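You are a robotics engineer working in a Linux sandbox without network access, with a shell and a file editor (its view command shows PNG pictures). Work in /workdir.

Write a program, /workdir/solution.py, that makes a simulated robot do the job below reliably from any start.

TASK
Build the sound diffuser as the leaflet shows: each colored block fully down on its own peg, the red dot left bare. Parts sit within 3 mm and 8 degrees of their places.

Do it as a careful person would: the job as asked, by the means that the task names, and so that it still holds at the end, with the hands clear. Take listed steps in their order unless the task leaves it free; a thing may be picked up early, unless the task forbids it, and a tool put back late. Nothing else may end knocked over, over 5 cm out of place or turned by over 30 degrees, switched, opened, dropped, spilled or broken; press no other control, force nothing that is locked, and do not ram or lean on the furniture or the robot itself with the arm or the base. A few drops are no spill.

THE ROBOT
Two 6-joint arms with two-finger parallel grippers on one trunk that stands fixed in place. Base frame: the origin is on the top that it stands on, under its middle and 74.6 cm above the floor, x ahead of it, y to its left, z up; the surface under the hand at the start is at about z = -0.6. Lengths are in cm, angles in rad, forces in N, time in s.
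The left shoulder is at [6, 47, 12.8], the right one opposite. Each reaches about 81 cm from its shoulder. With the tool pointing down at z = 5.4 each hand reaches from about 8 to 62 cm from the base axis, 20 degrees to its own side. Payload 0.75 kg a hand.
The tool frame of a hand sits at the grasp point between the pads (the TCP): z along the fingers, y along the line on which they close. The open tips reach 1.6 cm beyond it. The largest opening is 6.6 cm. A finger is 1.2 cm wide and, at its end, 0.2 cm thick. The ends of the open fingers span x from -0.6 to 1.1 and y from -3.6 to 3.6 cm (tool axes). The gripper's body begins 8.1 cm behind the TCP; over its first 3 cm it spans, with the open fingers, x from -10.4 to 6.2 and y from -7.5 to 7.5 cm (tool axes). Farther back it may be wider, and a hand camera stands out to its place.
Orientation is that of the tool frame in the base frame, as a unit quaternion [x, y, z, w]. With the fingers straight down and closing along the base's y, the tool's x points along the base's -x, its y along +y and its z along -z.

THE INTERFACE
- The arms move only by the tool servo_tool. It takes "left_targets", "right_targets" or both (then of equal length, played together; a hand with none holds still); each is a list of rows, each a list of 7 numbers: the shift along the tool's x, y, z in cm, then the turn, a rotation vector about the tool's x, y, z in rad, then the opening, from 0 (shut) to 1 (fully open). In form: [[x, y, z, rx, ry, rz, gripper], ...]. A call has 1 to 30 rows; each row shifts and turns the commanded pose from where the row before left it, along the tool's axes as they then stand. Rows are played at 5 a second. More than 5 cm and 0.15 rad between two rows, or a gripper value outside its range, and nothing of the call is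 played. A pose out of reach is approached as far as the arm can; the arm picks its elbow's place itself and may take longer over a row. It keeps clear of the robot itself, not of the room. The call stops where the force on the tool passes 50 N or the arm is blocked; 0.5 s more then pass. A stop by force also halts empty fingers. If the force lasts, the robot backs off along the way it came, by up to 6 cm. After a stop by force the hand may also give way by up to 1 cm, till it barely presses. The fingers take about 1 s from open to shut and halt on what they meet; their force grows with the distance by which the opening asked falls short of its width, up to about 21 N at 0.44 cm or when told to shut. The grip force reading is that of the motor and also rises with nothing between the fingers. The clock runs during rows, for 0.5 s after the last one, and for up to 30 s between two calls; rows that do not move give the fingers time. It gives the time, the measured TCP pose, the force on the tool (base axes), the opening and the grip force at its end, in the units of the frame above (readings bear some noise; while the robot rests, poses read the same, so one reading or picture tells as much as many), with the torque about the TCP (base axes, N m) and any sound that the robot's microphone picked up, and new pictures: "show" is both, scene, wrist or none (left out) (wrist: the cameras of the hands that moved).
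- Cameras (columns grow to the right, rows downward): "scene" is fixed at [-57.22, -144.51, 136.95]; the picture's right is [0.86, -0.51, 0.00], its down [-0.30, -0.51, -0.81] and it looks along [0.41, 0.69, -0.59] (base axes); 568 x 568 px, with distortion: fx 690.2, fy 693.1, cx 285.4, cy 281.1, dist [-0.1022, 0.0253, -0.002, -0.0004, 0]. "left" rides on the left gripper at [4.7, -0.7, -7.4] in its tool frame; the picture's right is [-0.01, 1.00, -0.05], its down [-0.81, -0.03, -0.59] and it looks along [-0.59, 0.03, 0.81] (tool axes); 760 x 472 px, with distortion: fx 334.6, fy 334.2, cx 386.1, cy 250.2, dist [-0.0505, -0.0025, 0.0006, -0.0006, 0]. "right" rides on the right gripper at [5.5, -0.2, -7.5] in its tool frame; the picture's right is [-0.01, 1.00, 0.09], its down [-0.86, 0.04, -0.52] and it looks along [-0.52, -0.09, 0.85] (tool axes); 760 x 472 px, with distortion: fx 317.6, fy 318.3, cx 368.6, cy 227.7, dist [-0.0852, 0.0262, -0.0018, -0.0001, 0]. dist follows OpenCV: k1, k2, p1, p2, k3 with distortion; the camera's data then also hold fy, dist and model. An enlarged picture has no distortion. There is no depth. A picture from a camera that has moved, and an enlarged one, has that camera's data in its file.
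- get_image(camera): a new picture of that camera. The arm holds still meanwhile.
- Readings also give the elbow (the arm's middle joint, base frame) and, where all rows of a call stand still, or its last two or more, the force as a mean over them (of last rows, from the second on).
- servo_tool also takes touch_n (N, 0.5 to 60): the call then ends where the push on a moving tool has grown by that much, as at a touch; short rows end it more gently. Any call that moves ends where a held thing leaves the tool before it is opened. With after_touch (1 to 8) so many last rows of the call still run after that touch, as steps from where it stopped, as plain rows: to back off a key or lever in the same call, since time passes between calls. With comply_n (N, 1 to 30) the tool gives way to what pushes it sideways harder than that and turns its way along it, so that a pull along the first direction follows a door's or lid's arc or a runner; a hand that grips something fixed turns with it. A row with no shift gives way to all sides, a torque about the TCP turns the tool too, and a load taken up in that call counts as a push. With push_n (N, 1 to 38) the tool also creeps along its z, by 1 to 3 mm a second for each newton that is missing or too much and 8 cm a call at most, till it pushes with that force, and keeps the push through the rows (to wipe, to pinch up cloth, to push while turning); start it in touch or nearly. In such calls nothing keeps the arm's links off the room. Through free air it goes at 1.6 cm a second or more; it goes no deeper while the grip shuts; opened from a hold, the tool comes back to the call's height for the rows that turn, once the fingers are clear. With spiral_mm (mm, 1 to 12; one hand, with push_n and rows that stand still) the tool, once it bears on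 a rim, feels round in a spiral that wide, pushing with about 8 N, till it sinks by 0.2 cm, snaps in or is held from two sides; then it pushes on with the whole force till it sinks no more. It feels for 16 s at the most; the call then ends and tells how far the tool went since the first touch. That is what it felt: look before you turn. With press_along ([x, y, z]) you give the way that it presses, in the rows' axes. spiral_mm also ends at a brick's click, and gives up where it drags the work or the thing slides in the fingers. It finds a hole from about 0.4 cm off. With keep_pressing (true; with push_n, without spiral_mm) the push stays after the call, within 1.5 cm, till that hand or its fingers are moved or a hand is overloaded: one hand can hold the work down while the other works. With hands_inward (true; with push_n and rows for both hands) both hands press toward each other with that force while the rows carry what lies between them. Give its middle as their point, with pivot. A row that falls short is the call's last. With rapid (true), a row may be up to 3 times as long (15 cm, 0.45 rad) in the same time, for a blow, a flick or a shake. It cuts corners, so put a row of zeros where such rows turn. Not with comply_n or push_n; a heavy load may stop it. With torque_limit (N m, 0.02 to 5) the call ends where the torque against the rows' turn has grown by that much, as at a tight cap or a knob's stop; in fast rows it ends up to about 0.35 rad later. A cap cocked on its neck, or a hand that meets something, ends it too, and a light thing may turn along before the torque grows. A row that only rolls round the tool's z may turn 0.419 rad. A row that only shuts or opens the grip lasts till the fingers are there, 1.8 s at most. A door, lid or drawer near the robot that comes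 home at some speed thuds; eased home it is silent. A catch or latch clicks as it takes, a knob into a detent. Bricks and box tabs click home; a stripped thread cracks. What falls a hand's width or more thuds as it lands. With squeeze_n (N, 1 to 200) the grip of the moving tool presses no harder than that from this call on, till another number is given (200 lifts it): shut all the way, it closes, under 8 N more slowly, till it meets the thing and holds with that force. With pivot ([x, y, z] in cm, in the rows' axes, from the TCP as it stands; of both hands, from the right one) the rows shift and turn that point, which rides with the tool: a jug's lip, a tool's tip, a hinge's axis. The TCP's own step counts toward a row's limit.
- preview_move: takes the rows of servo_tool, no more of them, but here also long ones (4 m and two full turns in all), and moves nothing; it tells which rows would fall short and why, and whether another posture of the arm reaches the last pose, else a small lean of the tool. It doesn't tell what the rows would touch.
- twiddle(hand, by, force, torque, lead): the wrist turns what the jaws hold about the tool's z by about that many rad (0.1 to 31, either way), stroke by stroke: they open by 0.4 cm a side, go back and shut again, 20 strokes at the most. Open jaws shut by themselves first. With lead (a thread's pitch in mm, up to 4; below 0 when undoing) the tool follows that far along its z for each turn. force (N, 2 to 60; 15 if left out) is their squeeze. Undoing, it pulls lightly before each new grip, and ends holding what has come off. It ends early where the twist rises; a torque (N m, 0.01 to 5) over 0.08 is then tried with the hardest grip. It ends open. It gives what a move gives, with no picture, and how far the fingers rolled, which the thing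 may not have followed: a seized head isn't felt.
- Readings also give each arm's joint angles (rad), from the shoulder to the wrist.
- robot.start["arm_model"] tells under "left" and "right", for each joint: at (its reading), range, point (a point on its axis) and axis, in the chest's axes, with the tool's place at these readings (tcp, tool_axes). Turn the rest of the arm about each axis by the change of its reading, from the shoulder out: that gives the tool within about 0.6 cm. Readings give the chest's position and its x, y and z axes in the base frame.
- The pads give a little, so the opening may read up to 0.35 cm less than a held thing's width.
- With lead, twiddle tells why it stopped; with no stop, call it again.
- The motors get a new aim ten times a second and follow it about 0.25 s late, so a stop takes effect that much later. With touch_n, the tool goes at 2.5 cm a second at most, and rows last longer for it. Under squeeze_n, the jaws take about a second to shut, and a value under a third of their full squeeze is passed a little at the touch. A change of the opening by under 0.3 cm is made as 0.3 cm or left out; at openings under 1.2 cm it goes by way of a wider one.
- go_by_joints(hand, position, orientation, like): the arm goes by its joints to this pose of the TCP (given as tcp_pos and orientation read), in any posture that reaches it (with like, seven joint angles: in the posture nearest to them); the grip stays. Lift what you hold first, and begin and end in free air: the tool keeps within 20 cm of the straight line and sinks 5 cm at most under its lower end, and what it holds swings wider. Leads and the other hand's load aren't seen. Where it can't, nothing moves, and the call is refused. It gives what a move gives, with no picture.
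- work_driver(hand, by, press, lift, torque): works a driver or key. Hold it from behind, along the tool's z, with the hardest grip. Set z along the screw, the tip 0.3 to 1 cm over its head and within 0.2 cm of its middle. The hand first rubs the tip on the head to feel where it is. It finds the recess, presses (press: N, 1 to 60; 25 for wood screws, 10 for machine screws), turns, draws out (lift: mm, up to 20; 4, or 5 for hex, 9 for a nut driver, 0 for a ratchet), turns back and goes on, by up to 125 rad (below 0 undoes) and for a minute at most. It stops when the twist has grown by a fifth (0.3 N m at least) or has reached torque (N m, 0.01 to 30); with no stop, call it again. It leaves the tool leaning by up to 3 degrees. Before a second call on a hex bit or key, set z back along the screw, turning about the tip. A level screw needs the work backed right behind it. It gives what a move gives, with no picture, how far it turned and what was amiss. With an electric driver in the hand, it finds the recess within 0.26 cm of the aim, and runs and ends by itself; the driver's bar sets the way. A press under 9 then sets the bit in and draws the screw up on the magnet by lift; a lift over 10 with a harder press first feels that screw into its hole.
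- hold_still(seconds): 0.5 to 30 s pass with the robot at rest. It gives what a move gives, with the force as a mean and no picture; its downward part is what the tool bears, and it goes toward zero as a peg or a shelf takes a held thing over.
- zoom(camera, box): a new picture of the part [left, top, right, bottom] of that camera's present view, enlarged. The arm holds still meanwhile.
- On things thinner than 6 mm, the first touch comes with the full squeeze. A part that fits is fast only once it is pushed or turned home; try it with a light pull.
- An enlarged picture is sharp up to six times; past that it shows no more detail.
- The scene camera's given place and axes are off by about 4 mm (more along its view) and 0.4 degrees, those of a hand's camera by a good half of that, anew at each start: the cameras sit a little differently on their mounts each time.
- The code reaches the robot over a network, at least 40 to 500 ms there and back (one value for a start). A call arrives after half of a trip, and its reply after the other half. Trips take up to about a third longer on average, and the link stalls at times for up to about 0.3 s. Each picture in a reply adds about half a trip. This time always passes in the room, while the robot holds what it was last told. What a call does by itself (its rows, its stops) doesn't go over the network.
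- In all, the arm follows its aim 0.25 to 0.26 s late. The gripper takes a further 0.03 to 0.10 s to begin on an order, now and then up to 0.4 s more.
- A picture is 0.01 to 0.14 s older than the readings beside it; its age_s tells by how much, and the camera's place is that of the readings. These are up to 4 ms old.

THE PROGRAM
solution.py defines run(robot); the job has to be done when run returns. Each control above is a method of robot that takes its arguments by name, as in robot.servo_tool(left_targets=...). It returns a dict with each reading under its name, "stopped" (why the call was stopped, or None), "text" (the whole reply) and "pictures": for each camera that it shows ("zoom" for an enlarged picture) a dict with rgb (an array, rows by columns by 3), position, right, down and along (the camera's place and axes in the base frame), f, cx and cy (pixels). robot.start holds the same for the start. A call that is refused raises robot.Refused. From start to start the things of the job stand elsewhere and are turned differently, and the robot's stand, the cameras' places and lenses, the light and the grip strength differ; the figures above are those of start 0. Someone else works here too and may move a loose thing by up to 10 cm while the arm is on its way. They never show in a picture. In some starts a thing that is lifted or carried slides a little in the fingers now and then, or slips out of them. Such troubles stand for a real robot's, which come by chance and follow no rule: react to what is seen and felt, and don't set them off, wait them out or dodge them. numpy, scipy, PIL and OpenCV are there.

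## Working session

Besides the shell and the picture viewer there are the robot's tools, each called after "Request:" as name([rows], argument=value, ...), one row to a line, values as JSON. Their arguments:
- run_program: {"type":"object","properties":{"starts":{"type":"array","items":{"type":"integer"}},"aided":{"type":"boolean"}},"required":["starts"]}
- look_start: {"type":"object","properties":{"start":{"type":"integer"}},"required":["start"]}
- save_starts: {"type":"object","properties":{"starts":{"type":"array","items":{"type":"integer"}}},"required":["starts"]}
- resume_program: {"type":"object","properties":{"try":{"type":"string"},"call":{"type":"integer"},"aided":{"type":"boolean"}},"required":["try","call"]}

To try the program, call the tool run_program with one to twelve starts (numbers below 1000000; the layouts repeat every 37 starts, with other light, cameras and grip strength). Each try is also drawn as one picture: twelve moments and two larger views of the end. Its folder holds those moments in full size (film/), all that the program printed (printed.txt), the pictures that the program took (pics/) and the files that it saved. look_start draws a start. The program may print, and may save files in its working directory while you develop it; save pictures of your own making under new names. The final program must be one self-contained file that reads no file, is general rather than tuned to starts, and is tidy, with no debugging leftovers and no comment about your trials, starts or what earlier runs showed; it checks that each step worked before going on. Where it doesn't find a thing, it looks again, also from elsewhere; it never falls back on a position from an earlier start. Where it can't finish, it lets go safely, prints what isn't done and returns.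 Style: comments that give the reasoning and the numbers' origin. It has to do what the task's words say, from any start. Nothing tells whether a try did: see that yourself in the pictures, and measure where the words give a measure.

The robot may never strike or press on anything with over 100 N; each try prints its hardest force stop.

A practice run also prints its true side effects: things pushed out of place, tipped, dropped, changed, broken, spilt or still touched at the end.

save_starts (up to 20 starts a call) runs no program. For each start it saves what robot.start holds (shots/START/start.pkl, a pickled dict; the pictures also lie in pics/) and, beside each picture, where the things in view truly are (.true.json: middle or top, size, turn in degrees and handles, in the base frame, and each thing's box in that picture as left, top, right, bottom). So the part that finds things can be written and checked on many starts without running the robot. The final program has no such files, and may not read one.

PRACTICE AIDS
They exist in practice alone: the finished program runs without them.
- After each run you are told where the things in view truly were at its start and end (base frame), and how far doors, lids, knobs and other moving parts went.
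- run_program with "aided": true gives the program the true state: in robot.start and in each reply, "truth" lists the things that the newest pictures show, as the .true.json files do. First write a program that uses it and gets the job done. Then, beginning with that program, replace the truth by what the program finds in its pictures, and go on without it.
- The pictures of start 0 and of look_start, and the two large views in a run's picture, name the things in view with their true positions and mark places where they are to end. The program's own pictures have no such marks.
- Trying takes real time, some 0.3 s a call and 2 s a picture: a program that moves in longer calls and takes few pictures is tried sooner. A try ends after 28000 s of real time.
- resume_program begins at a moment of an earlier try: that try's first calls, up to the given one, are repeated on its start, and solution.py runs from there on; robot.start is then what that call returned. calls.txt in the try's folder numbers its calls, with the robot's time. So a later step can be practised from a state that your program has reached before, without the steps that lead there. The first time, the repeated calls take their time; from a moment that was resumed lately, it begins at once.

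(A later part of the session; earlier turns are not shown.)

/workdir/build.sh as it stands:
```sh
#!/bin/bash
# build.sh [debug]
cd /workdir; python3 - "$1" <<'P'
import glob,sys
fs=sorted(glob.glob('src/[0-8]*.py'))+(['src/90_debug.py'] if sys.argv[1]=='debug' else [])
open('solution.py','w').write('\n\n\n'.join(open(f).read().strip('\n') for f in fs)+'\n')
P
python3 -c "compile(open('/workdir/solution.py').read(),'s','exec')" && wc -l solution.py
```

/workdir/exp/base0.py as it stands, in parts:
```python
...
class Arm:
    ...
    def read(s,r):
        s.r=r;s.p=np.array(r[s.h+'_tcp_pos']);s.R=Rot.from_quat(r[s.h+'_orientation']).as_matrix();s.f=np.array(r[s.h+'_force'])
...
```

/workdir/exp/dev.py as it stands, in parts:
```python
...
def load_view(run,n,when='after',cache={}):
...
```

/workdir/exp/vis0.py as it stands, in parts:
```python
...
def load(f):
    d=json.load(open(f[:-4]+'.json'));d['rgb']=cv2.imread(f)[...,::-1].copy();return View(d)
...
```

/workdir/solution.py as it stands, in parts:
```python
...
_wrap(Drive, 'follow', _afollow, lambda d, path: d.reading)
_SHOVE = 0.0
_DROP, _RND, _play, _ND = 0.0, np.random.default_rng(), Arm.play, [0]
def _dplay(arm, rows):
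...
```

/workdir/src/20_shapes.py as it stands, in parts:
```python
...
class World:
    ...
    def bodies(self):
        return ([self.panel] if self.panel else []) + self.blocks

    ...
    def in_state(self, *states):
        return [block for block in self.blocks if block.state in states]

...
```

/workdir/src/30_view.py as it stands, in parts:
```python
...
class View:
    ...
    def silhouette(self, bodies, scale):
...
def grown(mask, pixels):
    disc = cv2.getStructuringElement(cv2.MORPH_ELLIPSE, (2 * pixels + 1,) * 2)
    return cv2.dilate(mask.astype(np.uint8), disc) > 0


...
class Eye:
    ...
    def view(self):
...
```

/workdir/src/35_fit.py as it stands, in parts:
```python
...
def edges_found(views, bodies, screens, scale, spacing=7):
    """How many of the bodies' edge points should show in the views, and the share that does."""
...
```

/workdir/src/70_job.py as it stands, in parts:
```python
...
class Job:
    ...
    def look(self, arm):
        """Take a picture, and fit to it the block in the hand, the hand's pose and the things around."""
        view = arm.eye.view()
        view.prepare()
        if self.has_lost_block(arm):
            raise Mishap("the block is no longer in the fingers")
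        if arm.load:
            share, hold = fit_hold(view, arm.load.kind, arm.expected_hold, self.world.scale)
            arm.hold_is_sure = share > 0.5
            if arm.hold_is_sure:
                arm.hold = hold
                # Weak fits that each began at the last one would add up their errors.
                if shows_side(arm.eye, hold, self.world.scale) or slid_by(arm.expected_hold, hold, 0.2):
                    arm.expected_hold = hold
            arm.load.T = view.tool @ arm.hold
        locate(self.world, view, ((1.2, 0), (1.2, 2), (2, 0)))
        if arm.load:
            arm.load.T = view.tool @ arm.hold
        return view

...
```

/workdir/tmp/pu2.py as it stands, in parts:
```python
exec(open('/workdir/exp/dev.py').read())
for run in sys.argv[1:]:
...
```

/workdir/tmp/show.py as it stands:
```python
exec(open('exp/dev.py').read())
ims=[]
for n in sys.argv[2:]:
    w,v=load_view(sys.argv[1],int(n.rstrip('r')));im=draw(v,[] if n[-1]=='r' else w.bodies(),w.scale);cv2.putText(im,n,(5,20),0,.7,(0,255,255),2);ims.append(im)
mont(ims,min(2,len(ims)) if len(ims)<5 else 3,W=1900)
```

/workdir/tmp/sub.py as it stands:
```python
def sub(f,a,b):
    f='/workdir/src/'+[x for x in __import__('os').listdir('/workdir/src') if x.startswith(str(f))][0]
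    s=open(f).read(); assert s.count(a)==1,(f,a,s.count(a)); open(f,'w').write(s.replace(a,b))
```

```bash
cd /workdir && sed -n '184,$p' runs/029_start1103/trace.txt | grep -v '^v[0-9]' | cut -c1-230; python3 tmp/show.py 029_start1103 150 151 152 153
```

```text
STOCK [45.9  15.37  1.07]
  found orange [37.8 20.1  3.9] axis [ 0. -0.  1.] known True edges 62/1.00 [169, 170, 171, 172, 173, 174]
WORLD s 0.974 pl[39.4 13.6  0. ] bh[26.1 -9.1 15.7] bl[ 47.  -17.1   4.4] op[37.8 20.1  3.9] missing [0, 0, 1, 0]
MOVE left brown held [ 23.3 -10.3  11.2] -> None [14. -6. -1.] lean 26 cost 0.0 w 3.81
PRESS orange (2, 0)
  push 0.06/3/9 0.05/8/14 0.05/13/21 0.05/16/24 0.04/19/30 0.04/22/33 0.04/25/38 0.04/28/43 drift 0.16 0.4 True 
  onpeg True [-0.09 0.02 -0.17 -0.21 0.19 -0.03]
STOCK [37.78 20.13  0.95]
  found teal [41.9 19.9  5.2] axis [ 0. -0.  1.] known True edges 118/0.92 [181, 182, 183]
WORLD s 0.974 pl[39.4 13.7  0. ] bl[14.  -6.   4.4] bl[ 47.  -17.1   4.4] tp[41.9 19.9  5.2] missing [0, 0, 0, 0]
PRESS teal (1, 0)
  push 0.09/2/9 0.07/7/13 0.07/12/20 0.07/15/30 0.07/18/31 0.06/21/40 0.07/25/42 drift 0.07 0.5 True 
  onpeg True [ 0.02 -0.01 0.06 -0.3 0.04 0.51]
MOVE left brown loose [14. -6. -1.] -> (0, 1) [45.9 15.4  1.1] lean 0 cost 0.4 w 6.56
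  push 0.30/2/5 0.04/5/14 0.03/10/20 drift 0.13 0.5 True 
  onpeg True [0.04 0.02 0.05 0. 0.25 0.01]
MOVE right brown loose [ 47.1 -17.1  -1. ] -> (2, 3) [36.9  7.6  1.1] lean 30 cost 1.6 w 5.21
  push 0.60/5/8 0.02/7/10 0.01/12/22 drift 0.32 1.2 True 
  onpeg True [ 0.05 -0.02 0.06 2. -0.17 -0.34]
PRESS brown (2, 3)
  push 0.50/5/4 0.30/9/-1 0.14/13/7 0.13/15/12 0.13/19/22 0.12/21/24 0.12/24/21 0.05/27/31 0.04/30/35 drift 0.27 0.5 True 
  onpeg True [-0.01 0.01 -0.01 0.31 0.24 -0.29]
STOCK [37.04  7.58  1.12]
WORLD s 0.974 pl[39.5 13.7  0. ] missing [0, 0, 0, 0]
```

View /workdir/tmp/a.png

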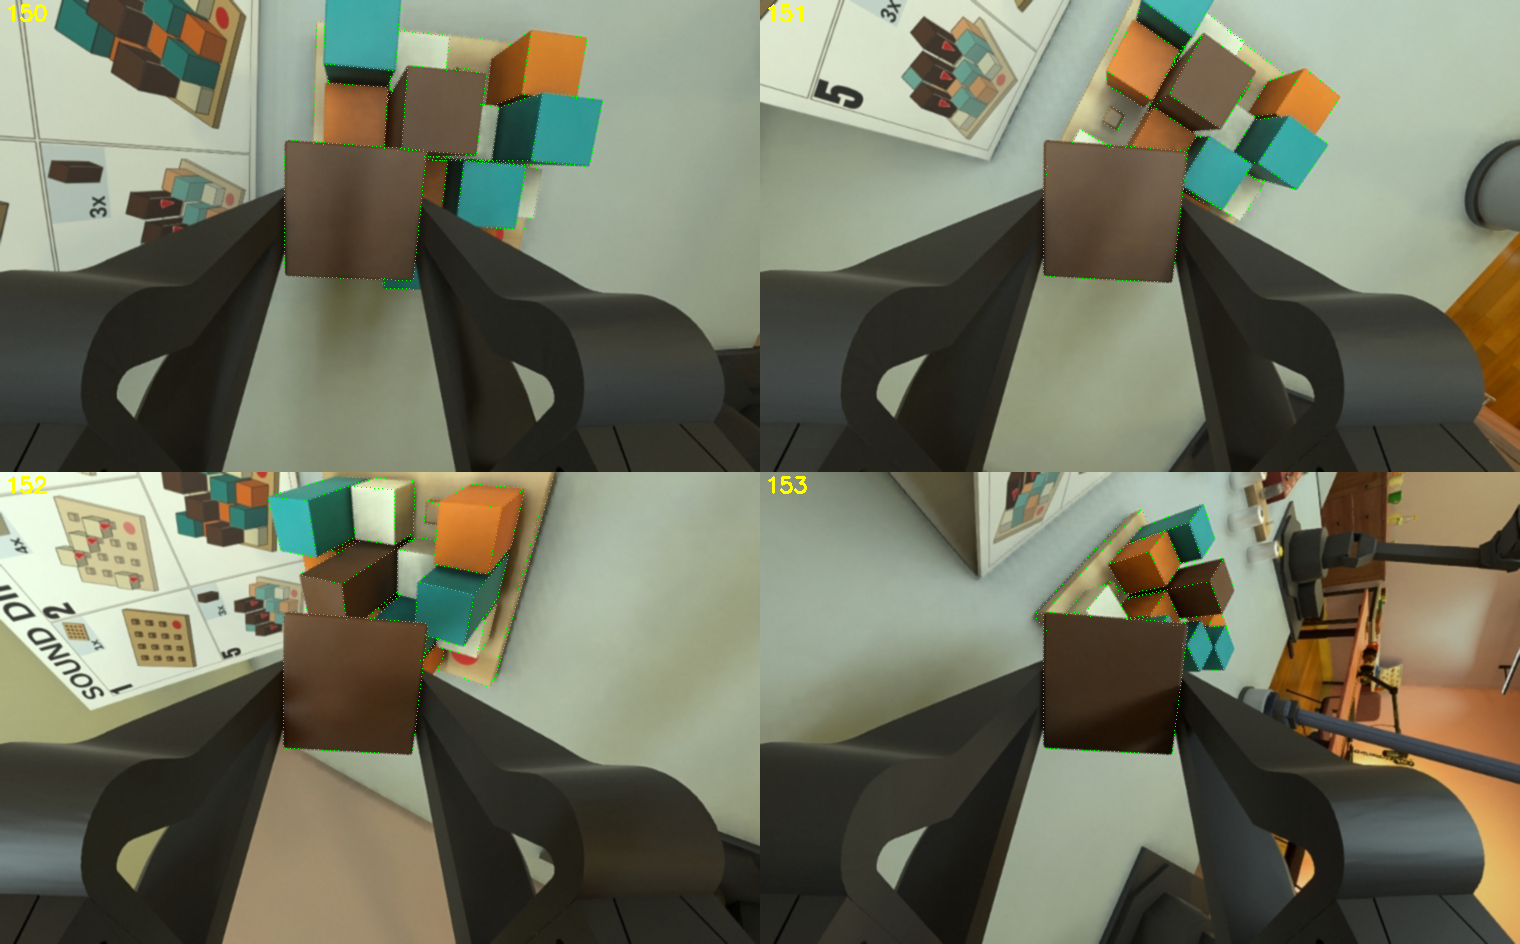

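```bash
cd /workdir && python3 - <<'E'
exec(open('tmp/sub.py').read())
sub(70,'''        if arm.load:
            arm.load.T = view.tool @ arm.hold
        return view
''','''        if arm.load:
            arm.load.T = view.tool @ arm.hold
            # When this view is used again the block will be elsewhere, so what it hides is marked now.
            hidden = grown(view.silhouette([arm.load], self.world.scale), 2)
            view.rim, view.blind = view.rim | hidden, view.blind | hidden
        return view
''')
E
cat > tmp/r1.py <<'E'
exec(open('/workdir/exp/dev.py').read())
run='029_start1103'
for mask in (0,1):
    V=[]
    for n in range(151,163):
        w,v=load_view(run,n);v.eye=__import__('copy').copy(v.eye)
        if n==153: W=w
        if mask:
            h=grown(v.silhouette(w.in_state('held'),w.scale),2);v.rim=v.rim|h;v.blind=v.blind|h
        V.append(v)
        if len(V)%3==0:
            W.in_state('held')[0].T=w.in_state('held')[0].T
            print(mask,n,*['%s%d/%.2f'%(b.kind[0],*edges_found(V[-6:],[b],W.bodies(),W.scale)) for b in W.bodies()])
E
python3 tmp/r1.py
```

```text
0 153 p196/0.79 c31/0.97 c38/0.95 c68/0.87 c53/0.49 o60/0.67 o101/0.96 o24/0.25 o87/0.97 t74/0.08 t111/0.96 t82/0.68 t111/0.94 b89/0.80 b0/0.00 b151/0.81
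0 156 p439/0.66 c51/0.86 c109/0.94 c103/0.89 c116/0.37 o112/0.80 o107/0.95 o157/0.78 o153/0.96 t218/0.47 t126/0.94 t186/0.81 t180/0.96 b258/0.28 b0/0.00 b273/0.84
0 159 p496/0.72 c88/0.88 c101/0.77 c113/0.91 c109/0.46 o93/0.75 o123/0.92 o152/0.76 o129/0.88 t180/0.53 t129/0.72 t180/0.67 t183/0.99 b334/0.23 b0/0.00 b245/0.81
0 162 p491/0.71 c92/0.83 c37/0.32 c129/0.90 c118/0.52 o109/0.34 o173/0.92 o114/0.26 o137/0.65 t181/0.33 t146/0.71 t144/0.27 t212/0.98 b258/0.27 b39/0.97 b254/0.68
1 153 p178/0.87 c30/0.97 c38/0.95 c68/0.87 c24/0.96 o39/0.92 o101/0.96 o8/0.62 o87/0.97 t4/1.00 t107/0.99 t51/0.96 t111/0.94 b5/0.00 b0/0.00 b139/0.87
1 156 p340/0.85 c50/0.86 c109/0.94 c103/0.89 c40/0.95 o90/0.96 o107/0.95 o131/0.91 o153/0.96 t100/0.96 t122/0.97 t155/0.93 t180/0.96 b118/0.02 b0/0.00 b261/0.87
1 159 p420/0.84 c88/0.88 c76/0.93 c113/0.91 c49/0.94 o76/0.92 o123/0.92 o123/0.93 o129/0.88 t96/0.96 t92/0.93 t129/0.91 t183/0.99 b245/0.03 b0/0.00 b227/0.86
1 162 p414/0.84 c78/0.94 c5/1.00 c129/0.90 c60/0.97 o44/0.84 o173/0.92 o28/1.00 o102/0.85 t62/0.97 t102/0.95 t41/0.88 t209/0.99 b137/0.00 b39/0.97 b190/0.89
```

```bash
cd /workdir && ./build.sh debug && sed -i 's/^_SHOVE = 0.0/_SHOVE = 0.06/; s/^_DROP, _RND, _play, _ND = 0.0,/_DROP, _RND, _play, _ND = 0.3,/' solution.py && grep -n "^_SHOVE\|^_DROP" solution.py | cut -c1-80; cp -r src tmp/src_030
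```

```text
2452 solution.py
2416:_SHOVE = 0.06
2417:_DROP, _RND, _play, _ND = 0.3, np.random.default_rng(), Arm.play, [0]
```

Request:
run_program(starts=[1201,1208,1215,1222], aided=true)

```text
start 1201: the program ran to its end; ended at 1997 s after 871 calls; force stops 0; side effects: block brown was dropped, not set down; block teal was dropped, not set down; block teal was dropped, not set down; block orange was dropped, not set down; picture: runs/030_start1201/film.png
truly, at the start (base frame, cm): diffuser panel middle [33.5, 12.3, 1.4], turned 165.0 degrees; cream block middle [16.5, 29.2, 1.5], turned -101.0 degrees; cream block middle [10.3, -8.3, 1.5], turned -169.0 degrees; cream block middle [13.3, 8.1, 1.5], turned 127.0 degrees; cream block middle [9.7, 31.8, 1.5], turned -171.0 degrees; orange block middle [27.7, 30.8, 2.9], turned -165.0 degrees; orange block middle [25.5, -11.8, 2.9], turned -63.0 degrees; orange block middle [31.2, -4.6, 2.9], turned -95.0 degrees; orange block middle [32.0, 40.4, 2.9], turned 140.0 degrees; teal block middle [37.7, 29.6, 4.2], turned -91.0 degrees; teal block middle [36.1, -17.2, 4.2], turned 158.0 degrees; teal block middle [45.1, -2.8, 4.2], turned 86.0 degrees; teal block middle [44.7, -10.6, 4.2], turned -139.0 degrees; brown block middle [44.3, 27.6, 5.5], turned -114.0 degrees; brown block middle [41.7, 43.5, 5.5], turned -101.0 degrees; brown block middle [38.1, -6.4, 5.5], turned -90.0 degrees
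truly, at the end (base frame, cm): diffuser panel middle [33.4, 12.4, 1.4], turned 165.0 degrees; cream block middle [41.8, 17.3, 3.8], turned 165.0 degrees; cream block middle [27.4, 16.4, 3.8], turned 75.0 degrees; cream block middle [33.8, 5.2, 3.8], turned 75.0 degrees; cream block middle [30.6, 10.8, 3.8], turned -104.0 degrees; orange block middle [24.9, 7.6, 5.2], turned 75.0 degrees; orange block middle [39.4, 8.4, 5.1], turned -15.0 degrees; orange block middle [36.1, 14.0, 5.2], turned -105.0 degrees; orange block middle [33.0, 19.7, 5.1], turned -15.0 degrees; teal block middle [37.4, 18.4, 6.4], turned 165.0 degrees; teal block middle [26.1, 11.9, 6.5], turned -105.0 degrees; teal block middle [31.7, 15.2, 6.5], turned 165.0 degrees; teal block middle [38.2, 4.0, 6.5], turned 164.0 degrees; brown block middle [44.3, 27.6, 5.5], turned -114.0 degrees; brown block middle [41.7, 43.5, 5.5], turned -101.0 degrees; brown block middle [47.2, 5.5, 3.0], turned 165.0 degrees
Looking again: test drop
Looking again: the cream block is not where it was
Looking again: test drop
Looking again: the orange block is not where it was
Looking again: test drop
Looking again: the orange block is not where it was
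Looking again: test drop
Looking again: the teal block is not where it was
Looking again: test drop
Looking again: the teal block is not where it was
Looking again: test drop
Looking again: the brown block is not where it was
Looking again: no clear way
Looking again: no clear way
Looking again: no clear way
Looking again: no clear way
Looking again: no clear way
Looking again: no clear way
Looking again: no clear way
Not finished: no clear way
Not every brown block is down on its peg.
While withdrawing: no clear way
While withdrawing: no clear way
While withdrawing: no clear way
While withdrawing: no clear way
views 253 real 1893 cpu 336

start 1208: the program ran to its end; ended at 2391 s after 1217 calls; force stops 1, the hardest at 50 N; side effects: none; picture: runs/030_start1208/film.png
truly, at the start (base frame, cm): diffuser panel middle [37.0, 3.8, 1.3], turned -92.0 degrees; cream block middle [11.8, 11.9, 1.4], turned -54.0 degrees; cream block middle [17.7, -27.9, 1.4], turned -56.0 degrees; cream block middle [4.7, -8.4, 1.4], turned -101.0 degrees; cream block middle [15.5, 21.2, 1.4], turned -166.0 degrees; orange block middle [40.2, -11.5, 2.7], turned -94.0 degrees; orange block middle [27.5, -22.7, 2.7], turned -92.0 degrees; orange block middle [48.4, -23.1, 2.7], turned -100.0 degrees; orange block middle [31.9, 28.4, 2.7], turned 111.0 degrees; teal block middle [39.8, 21.0, 3.9], turned 13.0 degrees; teal block middle [21.5, -12.0, 3.9], turned -56.0 degrees; teal block middle [30.9, 20.1, 3.9], turned -115.0 degrees; teal block middle [40.1, 30.9, 3.9], turned 131.0 degrees; brown block middle [48.0, 19.8, 5.2], turned -122.0 degrees; brown block middle [38.6, -23.1, 5.2], turned -168.0 degrees; brown block middle [48.0, -13.5, 5.2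], turned -11.0 degrees
truly, at the end (base frame, cm): diffuser panel middle [36.9, 3.8, 1.3], turned -93.0 degrees; cream block middle [30.6, 10.6, 3.5], turned 177.0 degrees; cream block middle [43.5, 5.7, 3.5], turned 177.0 degrees; cream block middle [34.4, -2.7, 3.5], turned -92.0 degrees; cream block middle [39.0, 1.5, 3.5], turned -93.0 degrees; orange block middle [34.8, 6.0, 4.8], turned -2.0 degrees; orange block middle [43.1, -3.1, 4.8], turned 88.0 degrees; orange block middle [30.3, 1.9, 4.8], turned -2.0 degrees; orange block middle [39.3, 10.2, 4.8], turned 177.0 degrees; teal block middle [30.5, 6.2, 6.1], turned 178.0 degrees; teal block middle [38.8, -2.9, 6.1], turned 88.0 degrees; teal block middle [43.7, 10.0, 6.1], turned 87.0 degrees; teal block middle [34.6, 1.7, 6.1], turned 89.0 degrees; brown block middle [35.0, 10.4, 7.3], turned 177.0 degrees; brown block middle [43.3, 1.3, 7.3], turned 88.0 degrees; brown block middle [39.2, 5.8, 7.4], turned -2.0 degrees
Looking again: test drop
Looking again: the cream block is not where it was
Looking again: test drop
Looking again: the orange block is not where it was
Looking again: test drop
Looking again: the orange block is not where it was
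Looking again: test drop
Looking again: test drop
Looking again: the orange block is not where it was
Looking again: test drop
Looking again: the teal block is not where it was
Looking again: test drop
Looking again: test drop
Looking again: no clear way
Looking again: test drop
Looking again: the brown block is not where it was
The diffuser is built.
views 305 real 2313 cpu 304

start 1215: the program ran to its end; ended at 3228 s after 1345 calls; force stops 0; side effects: none; picture: runs/030_start1215/film.png
truly, at the start (base frame, cm): diffuser panel middle [41.0, 6.4, 1.6], turned -87.0 degrees; cream block middle [16.7, 22.0, 1.7], turned 60.0 degrees; cream block middle [19.8, -19.9, 1.7], turned -151.0 degrees; cream block middle [24.6, -6.1, 1.7], turned -54.0 degrees; cream block middle [11.6, 28.0, 1.7], turned 138.0 degrees; orange block middle [31.4, 21.9, 2.9], turned -55.0 degrees; orange block middle [50.5, -23.2, 2.9], turned -85.0 degrees; orange block middle [31.0, -11.5, 2.9], turned -95.0 degrees; orange block middle [33.0, -17.6, 2.9], turned 75.0 degrees; teal block middle [37.0, 25.4, 4.1], turned -89.0 degrees; teal block middle [27.9, 35.4, 4.1], turned 91.0 degrees; teal block middle [43.9, -16.5, 4.1], turned 179.0 degrees; teal block middle [39.5, 32.2, 4.1], turned 24.0 degrees; brown block middle [50.4, 24.4, 5.3], turned -31.0 degrees; brown block middle [58.7, -19.8, 5.3], turned 50.0 degrees; brown block middle [44.8, -9.4, 5.3], turned -118.0 degrees
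truly, at the end (base frame, cm): diffuser panel middle [40.9, 6.5, 1.6], turned -87.0 degrees; cream block middle [47.0, 8.9, 3.7], turned -87.0 degrees; cream block middle [39.2, 0.2, 3.7], turned 3.0 degrees; cream block middle [43.1, 4.6, 3.7], turned 93.0 degrees; cream block middle [34.4, 12.4, 3.7], turned 93.0 degrees; orange block middle [47.4, 0.6, 4.9], turned -177.0 degrees; orange block middle [38.7, 8.5, 4.9], turned -177.0 degrees; orange block middle [42.7, 12.8, 4.9], turned -87.0 degrees; orange block middle [34.8, 4.1, 4.9], turned -177.0 degrees; teal block middle [34.6, 8.2, 6.1], turned -87.0 degrees; teal block middle [39.0, 4.3, 6.1], turned 93.0 degrees; teal block middle [43.3, 0.3, 6.1], turned 3.0 degrees; teal block middle [46.8, 13.0, 6.1], turned -87.0 degrees; brown block middle [38.5, 12.6, 7.3], turned -177.0 degrees; brown block middle [42.8, 8.7, 7.3], turned -87.0 degrees; brown block middle [47.2, 4.8, 7.3], turned -87.0 degrees
Looking again: the orange block is not where it was
Looking again: test drop
Looking again: test drop
Looking again: the cream block is not where it was
Looking again: test drop
Looking again: the cream block is not where it was
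Looking again: test drop
Looking again: the orange block is not where it was
Looking again: the orange block is not where it was
Looking again: test drop
Looking again: test drop
Looking again: the orange block is not where it was
Looking again: test drop
Looking again: the orange block is not where it was
Looking again: test drop
Looking again: the orange block is not where it was
Looking again: test drop
Looking again: the teal block is not where it was
Looking again: test drop
Looking again: the teal block is not where it was
Looking again: test drop
Looking again: the teal block is not where it was
Looking again: test drop
Looking again: the teal block is not where it was
Looking again: test drop
Looking again: the brown block is not where it was
The diffuser is built.
views 400 real 2678 cpu 414

start 1222: the program ran to its end; ended at 1930 s after 808 calls; force stops 0; side effects: none; picture: runs/030_start1222/film.png
truly, at the start (base frame, cm): diffuser panel middle [34.0, 9.9, 0.8], turned 172.0 degrees; cream block middle [27.5, 24.4, 0.9], turned -154.0 degrees; cream block middle [15.5, -13.3, 0.9], turned 145.0 degrees; cream block middle [27.9, -13.3, 0.9], turned -48.0 degrees; cream block middle [29.0, 42.6, 0.9], turned 118.0 degrees; orange block middle [40.5, -5.1, 2.0], turned 1.0 degrees; orange block middle [33.6, -17.4, 2.0], turned 54.0 degrees; orange block middle [31.9, -7.8, 2.0], turned -85.0 degrees; orange block middle [19.2, 14.4, 2.0], turned -7.0 degrees; teal block middle [50.7, 3.1, 3.2], turned -18.0 degrees; teal block middle [49.3, 26.1, 3.2], turned -52.0 degrees; teal block middle [53.6, 39.4, 3.2], turned -87.0 degrees; teal block middle [42.6, 32.7, 3.2], turned -7.0 degrees; brown block middle [48.3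, -7.1, 4.4], turned 121.0 degrees; brown block middle [54.7, -21.1, 4.4], turned -62.0 degrees; brown block middle [39.0, 23.7, 4.4], turned -91.0 degrees
truly, at the end (base frame, cm): diffuser panel middle [33.9, 9.8, 0.8], turned 171.0 degrees; cream block middle [40.7, 14.9, 2.8], turned -8.0 degrees; cream block middle [31.6, 8.1, 2.8], turned 171.0 degrees; cream block middle [35.0, 3.5, 2.8], turned -98.0 degrees; cream block middle [28.2, 12.7, 2.8], turned -98.0 degrees; orange block middle [27.0, 4.7, 4.0], turned -9.0 degrees; orange block middle [39.5, 6.9, 4.0], turned 171.0 degrees; orange block middle [36.2, 11.4, 4.0], turned -99.0 degrees; orange block middle [32.8, 16.1, 4.0], turned -98.0 degrees; teal block middle [50.7, 3.1, 3.2], turned -18.0 degrees; teal block middle [49.3, 26.1, 3.2], turned -52.0 degrees; teal block middle [27.6, 8.7, 5.2], turned -10.0 degrees; teal block middle [32.6, 12.6, 8.0], turned -98.0 degrees; brown block middle [48.3, -7.1, 4.4], turned 121.0 degrees; brown block middle [54.7, -21.1, 4.4], turned -62.0 degrees; brown block middle [39.0, 23.7, 4.4], turned -91.0 degrees
Looking again: test drop
Looking again: test drop
Looking again: the cream block is not where it was
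Looking again: test drop
Looking again: test drop
Looking again: the cream block is not where it was
Looking again: stopped in row 6 (left hand): the held thing left the tool; the commanded pose is now the measured one
Looking again: test drop
Looking again: test drop
Looking again: the teal block is not where it was
Looking again: test drop
Looking again: test drop
Looking again: test drop
Looking again: test drop
Looking again: test drop
Looking again: test drop
Looking again: test drop
Looking again: test drop
Not finished: test drop
Not every cream block is down on its peg.
Not every orange block is down on its peg.
Not every teal block is down on its peg.
Not every brown block is down on its peg.
views 238 real 1826 cpu 377
```

```bash
cd /workdir && grep -v '^v[0-9]' runs/030_start1201/trace.txt | tail -42 | cut -c1-200 | uniq | head -34; echo; grep -v '^v[0-9]' runs/030_start1208/trace.txt | grep -B8 -A4 "no clear" | cut -c1-200 | uniq; echo; grep -v '^v[0-9]' runs/030_start1222/trace.txt | tail -48 | cut -c1-330 | uniq | head -30
```

```text
MOVE right teal held [33.9 -0.9 20. ] -> None [ 12.  -10.   -0.4] lean 39 cost 0.0 w 6.59
MOVE left teal loose [ 12.  -10.   -0.4] -> (2, 1) [31.6 15.2  1.8] lean 10 cost 0.5 w 6.59
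  !! take the teal block is not where it was
STOCK [12.1  -9.98 -0.44]
  found teal [ 44.3 -10.8   4.1] axis [-0.01 -0.    1.  ] known True edges 115/1.00 [196, 197, 198, 199, 200, 201]
WORLD s 1.064 pl[33.2 12.4  0.7] tl[44.9 -2.9  4.1] bl[37.9 -6.4  5.4] bl[41.6 43.5  5.4] bl[44.2 27.5  5.4] tl[ 44.3 -10.8   4.1] missing [0, 0, 0, 0]
MOVE right teal loose [ 44.3 -10.8  -0.4] -> (0, 3) [38.   3.9  1.8] lean 30 cost 6.1 w 6.59
  push 0.46/4/6 0.05/7/12 0.04/12/18 drift 0.16 1.1 True 
  onpeg True [ 0.01 0.01 0.04 1.41 -0.47 -0.04]
MOVE right teal loose [45.  -2.9 -0.4] -> None [22.  -4.  -0.4] lean 20 cost 6.7 w 5.58
MOVE left teal loose [22.  -4.  -0.4] -> (2, 1) [31.7 15.1  1.8] lean 0 cost 0.5 w 6.59
  push 0.64/3/8 0.24/5/7 -0.00/7/8 -0.00/12/15 drift 0.02 0.5 True 
  onpeg True [ 0.01 0.01 -0.01 0.07 -0.29 0.24]
MOVE left brown loose [37.9 -6.4 -0.4] -> (0, 1) [40.5 12.8  1.8] lean 20 cost 0.4 w 5.58
TESTDROP brown [39.09  5.66 25.6 ]
  !! insert test drop
STOCK [40.48 12.77  1.8 ]
WORLD s 1.064 pl[33.3 12.4  0.7] bh[45.3 24.  21.9] bl[41.7 43.5  5.4] bl[44.2 27.6  5.4] missing [0, 0, 0, 0]
MOVE left brown held [43.3 21.9 16.8] -> None [ 12.  -10.   -0.4] lean 20 cost 0.0 w 6.59
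MOVE left brown loose [ 12.  -10.   -0.4] -> (1, 2) [34.9  9.6  1.8] lean 10 cost 0.0 w 5.62
  !! take the brown block is not where it was
STOCK [ 12.   -10.    -0.44]
  found brown [-6.6 -7.7 12.2] axis [ 0.03 -1.    0.03] known False edges 114/0.75 [235, 236, 237]
  found brown [-6.6 -7.8 12.2] axis [-0.03  1.   -0.02] known True edges 178/0.54 [235, 236, 237, 238]
WORLD s 1.064 pl[33.2 12.4  0.7] bl[41.7 43.5  5.4] bl[44.2 27.5  5.4] ba[-6.6 -7.8 12.2] missing [0, 0, 0, 0]
MOVE right brown askew [ -6.4 -13.6  12.3] -> None [33.9 -6.   1.7] lean 110 cost 8.3 w 5.58
  !! take no clear way
STOCK [-6.56 -7.75 12.19]
  !! take_stock no clear way
STOCK [-6.56 -7.75 12.19]
  !! take_stock no clear way
STOCK [-6.56 -7.75 12.19]
  !! take_stock no clear way
STOCK [-6.56 -7.75 12.19]

MOVE left teal held [13.6 -0.9 20.8] -> None [16.1 -6.3  1.7] lean -115 cost 9.0 w 6.58
TESTDROP teal [15.05 -5.87 21.49]
  !! set_down test drop
STOCK [16.14 -6.3   1.69]
WORLD s 1.006 pl[36.3  3.7  0.7] bl[ 47.4 -13.4   5.2] bl[ 38.1 -23.1   5.2] bl[47.3 19.8  5.2] th[21.3 -1.9 26.1] missing [0, 0, 0, 0]
MOVE left teal held [24.8 -3.7 27.9] -> None [16.3 10.   1.7] lean -115 cost 9.0 w 6.58
  miss [ 0.13 -0.21  1.51 -1.99  0.67 -1.51] way [-0.01 -0.15 -1.97] the arm was held up
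MOVE right teal askew [16.3 10.   1.7] -> None [ 14.  -10.   -0.3] lean -70 cost 7.6 w 6.61
  !! take no clear way
STOCK [12.   10.    1.69]
  found teal [14.8  4.4  1.7] axis [ 0.54 -0.84 -0.  ] known True edges 159/0.94 [221, 222, 223]
WORLD s 1.006 pl[36.2  3.7  0.7] bl[ 47.4 -13.4   5.2] bl[ 38.2 -23.1   5.2] bl[47.3 19.8  5.2] ta[14.8  4.4  1.7] missing [0, 0, 0, 0]
MOVE right teal askew [12.5  8.   1.7] -> (2, 1) [34.   1.6  1.8] lean 35 cost 6.8 w 6.61

  !! set_down test drop
STOCK [16.   -8.   -1.02]
WORLD s 0.936 pl[33.7  9.8 -0. ] tl[50.5  3.   3. ] tl[53.6 39.2  3. ] tl[49.2 25.9  3. ] th[ 9.3  1.8 21.3] bl[48.  -7.2  4.1] bl[ 54.3 -21.3   4.1] bl[38.9 23.7  4.1] missing [0, 0, 0, 0]
MOVE left teal held [10.5  0.1 17.9] -> None [16. 10. -1.] lean 10 cost 0.0 w 6.57
MOVE left teal loose [53.6 39.2 -1. ] -> (3, 2) [27.3  8.7  0.9] lean 10 cost 0.0 w 5.08
  push 0.81/6/14 0.66/10/15 0.49/13/19 drift 0.19 0.7 False 
  onpeg True [-0.03 -0.04 0.58 -2.13 0.17 -0.14]
PRESS teal (3, 2)
  push 0.64/2/5 0.60/7/11 0.57/12/19 0.53/16/23 0.37/18/23 0.12/19/25 0.05/22/27 0.04/24/38 0.03/27/39 drift 0.26 0.9 True 
  onpeg True [ 0.01 0.02 0.06 0.07 0.04 -0.2 ]
MOVE left teal loose [49.1 26.1 -1. ] -> (1, 0) [36.6 15.4  0.9] lean 0 cost 1.0 w 6.61
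  !! take the teal block is not where it was
STOCK [15.97  9.85 -1.02]
  found teal [37.1 44.1  0.8] axis [-0.15 -0.99 -0.01] known True edges 71/0.92 [178, 179, 180]
WORLD s 0.936 pl[33.7  9.7 -0. ] tl[50.4  3.   3. ] tl[49.2 26.   3. ] bl[48.  -7.2  4.1] bl[ 54.3 -21.3   4.1] bl[38.9 23.7  4.1] ta[37.1 44.1  0.8] missing [0, 0, 0, 0]
MOVE left teal askew [37.7 48.   0.8] -> (2, 1) [32.  12.   0.9] lean 50 cost 4.8 w 6.61
TESTDROP teal [32.09 13.67 17.79]
  !! insert test drop
STOCK [32.03 12.05  0.94]
WORLD s 0.936 pl[33.7  9.8 -0. ] tl[50.4  3.   3. ] tl[49.1 25.9  3. ] bl[48.  -7.2  4.1] bl[ 54.3 -21.3   4.1] bl[38.9 23.6  4.1] th[30.6  7.1 19.9] missing [0, 0, 0, 0]
MOVE left teal held [30.9 10.6 18.1] -> None [28. -8. -1.] lean 50 cost 0.0 w 6.57
TESTDROP teal [26.8  -7.66 22.89]
  !! set_down test drop
STOCK [28.   -8.   -1.02]
TESTDROP teal [26.49  7.68 24.06]
  !! take_stock test drop
STOCK [28.   -8.   -1.02]
TESTDROP teal [18.89 11.78 26.57]
  !! take_stock test drop
STOCK [28.   -8.   -1.02]
```

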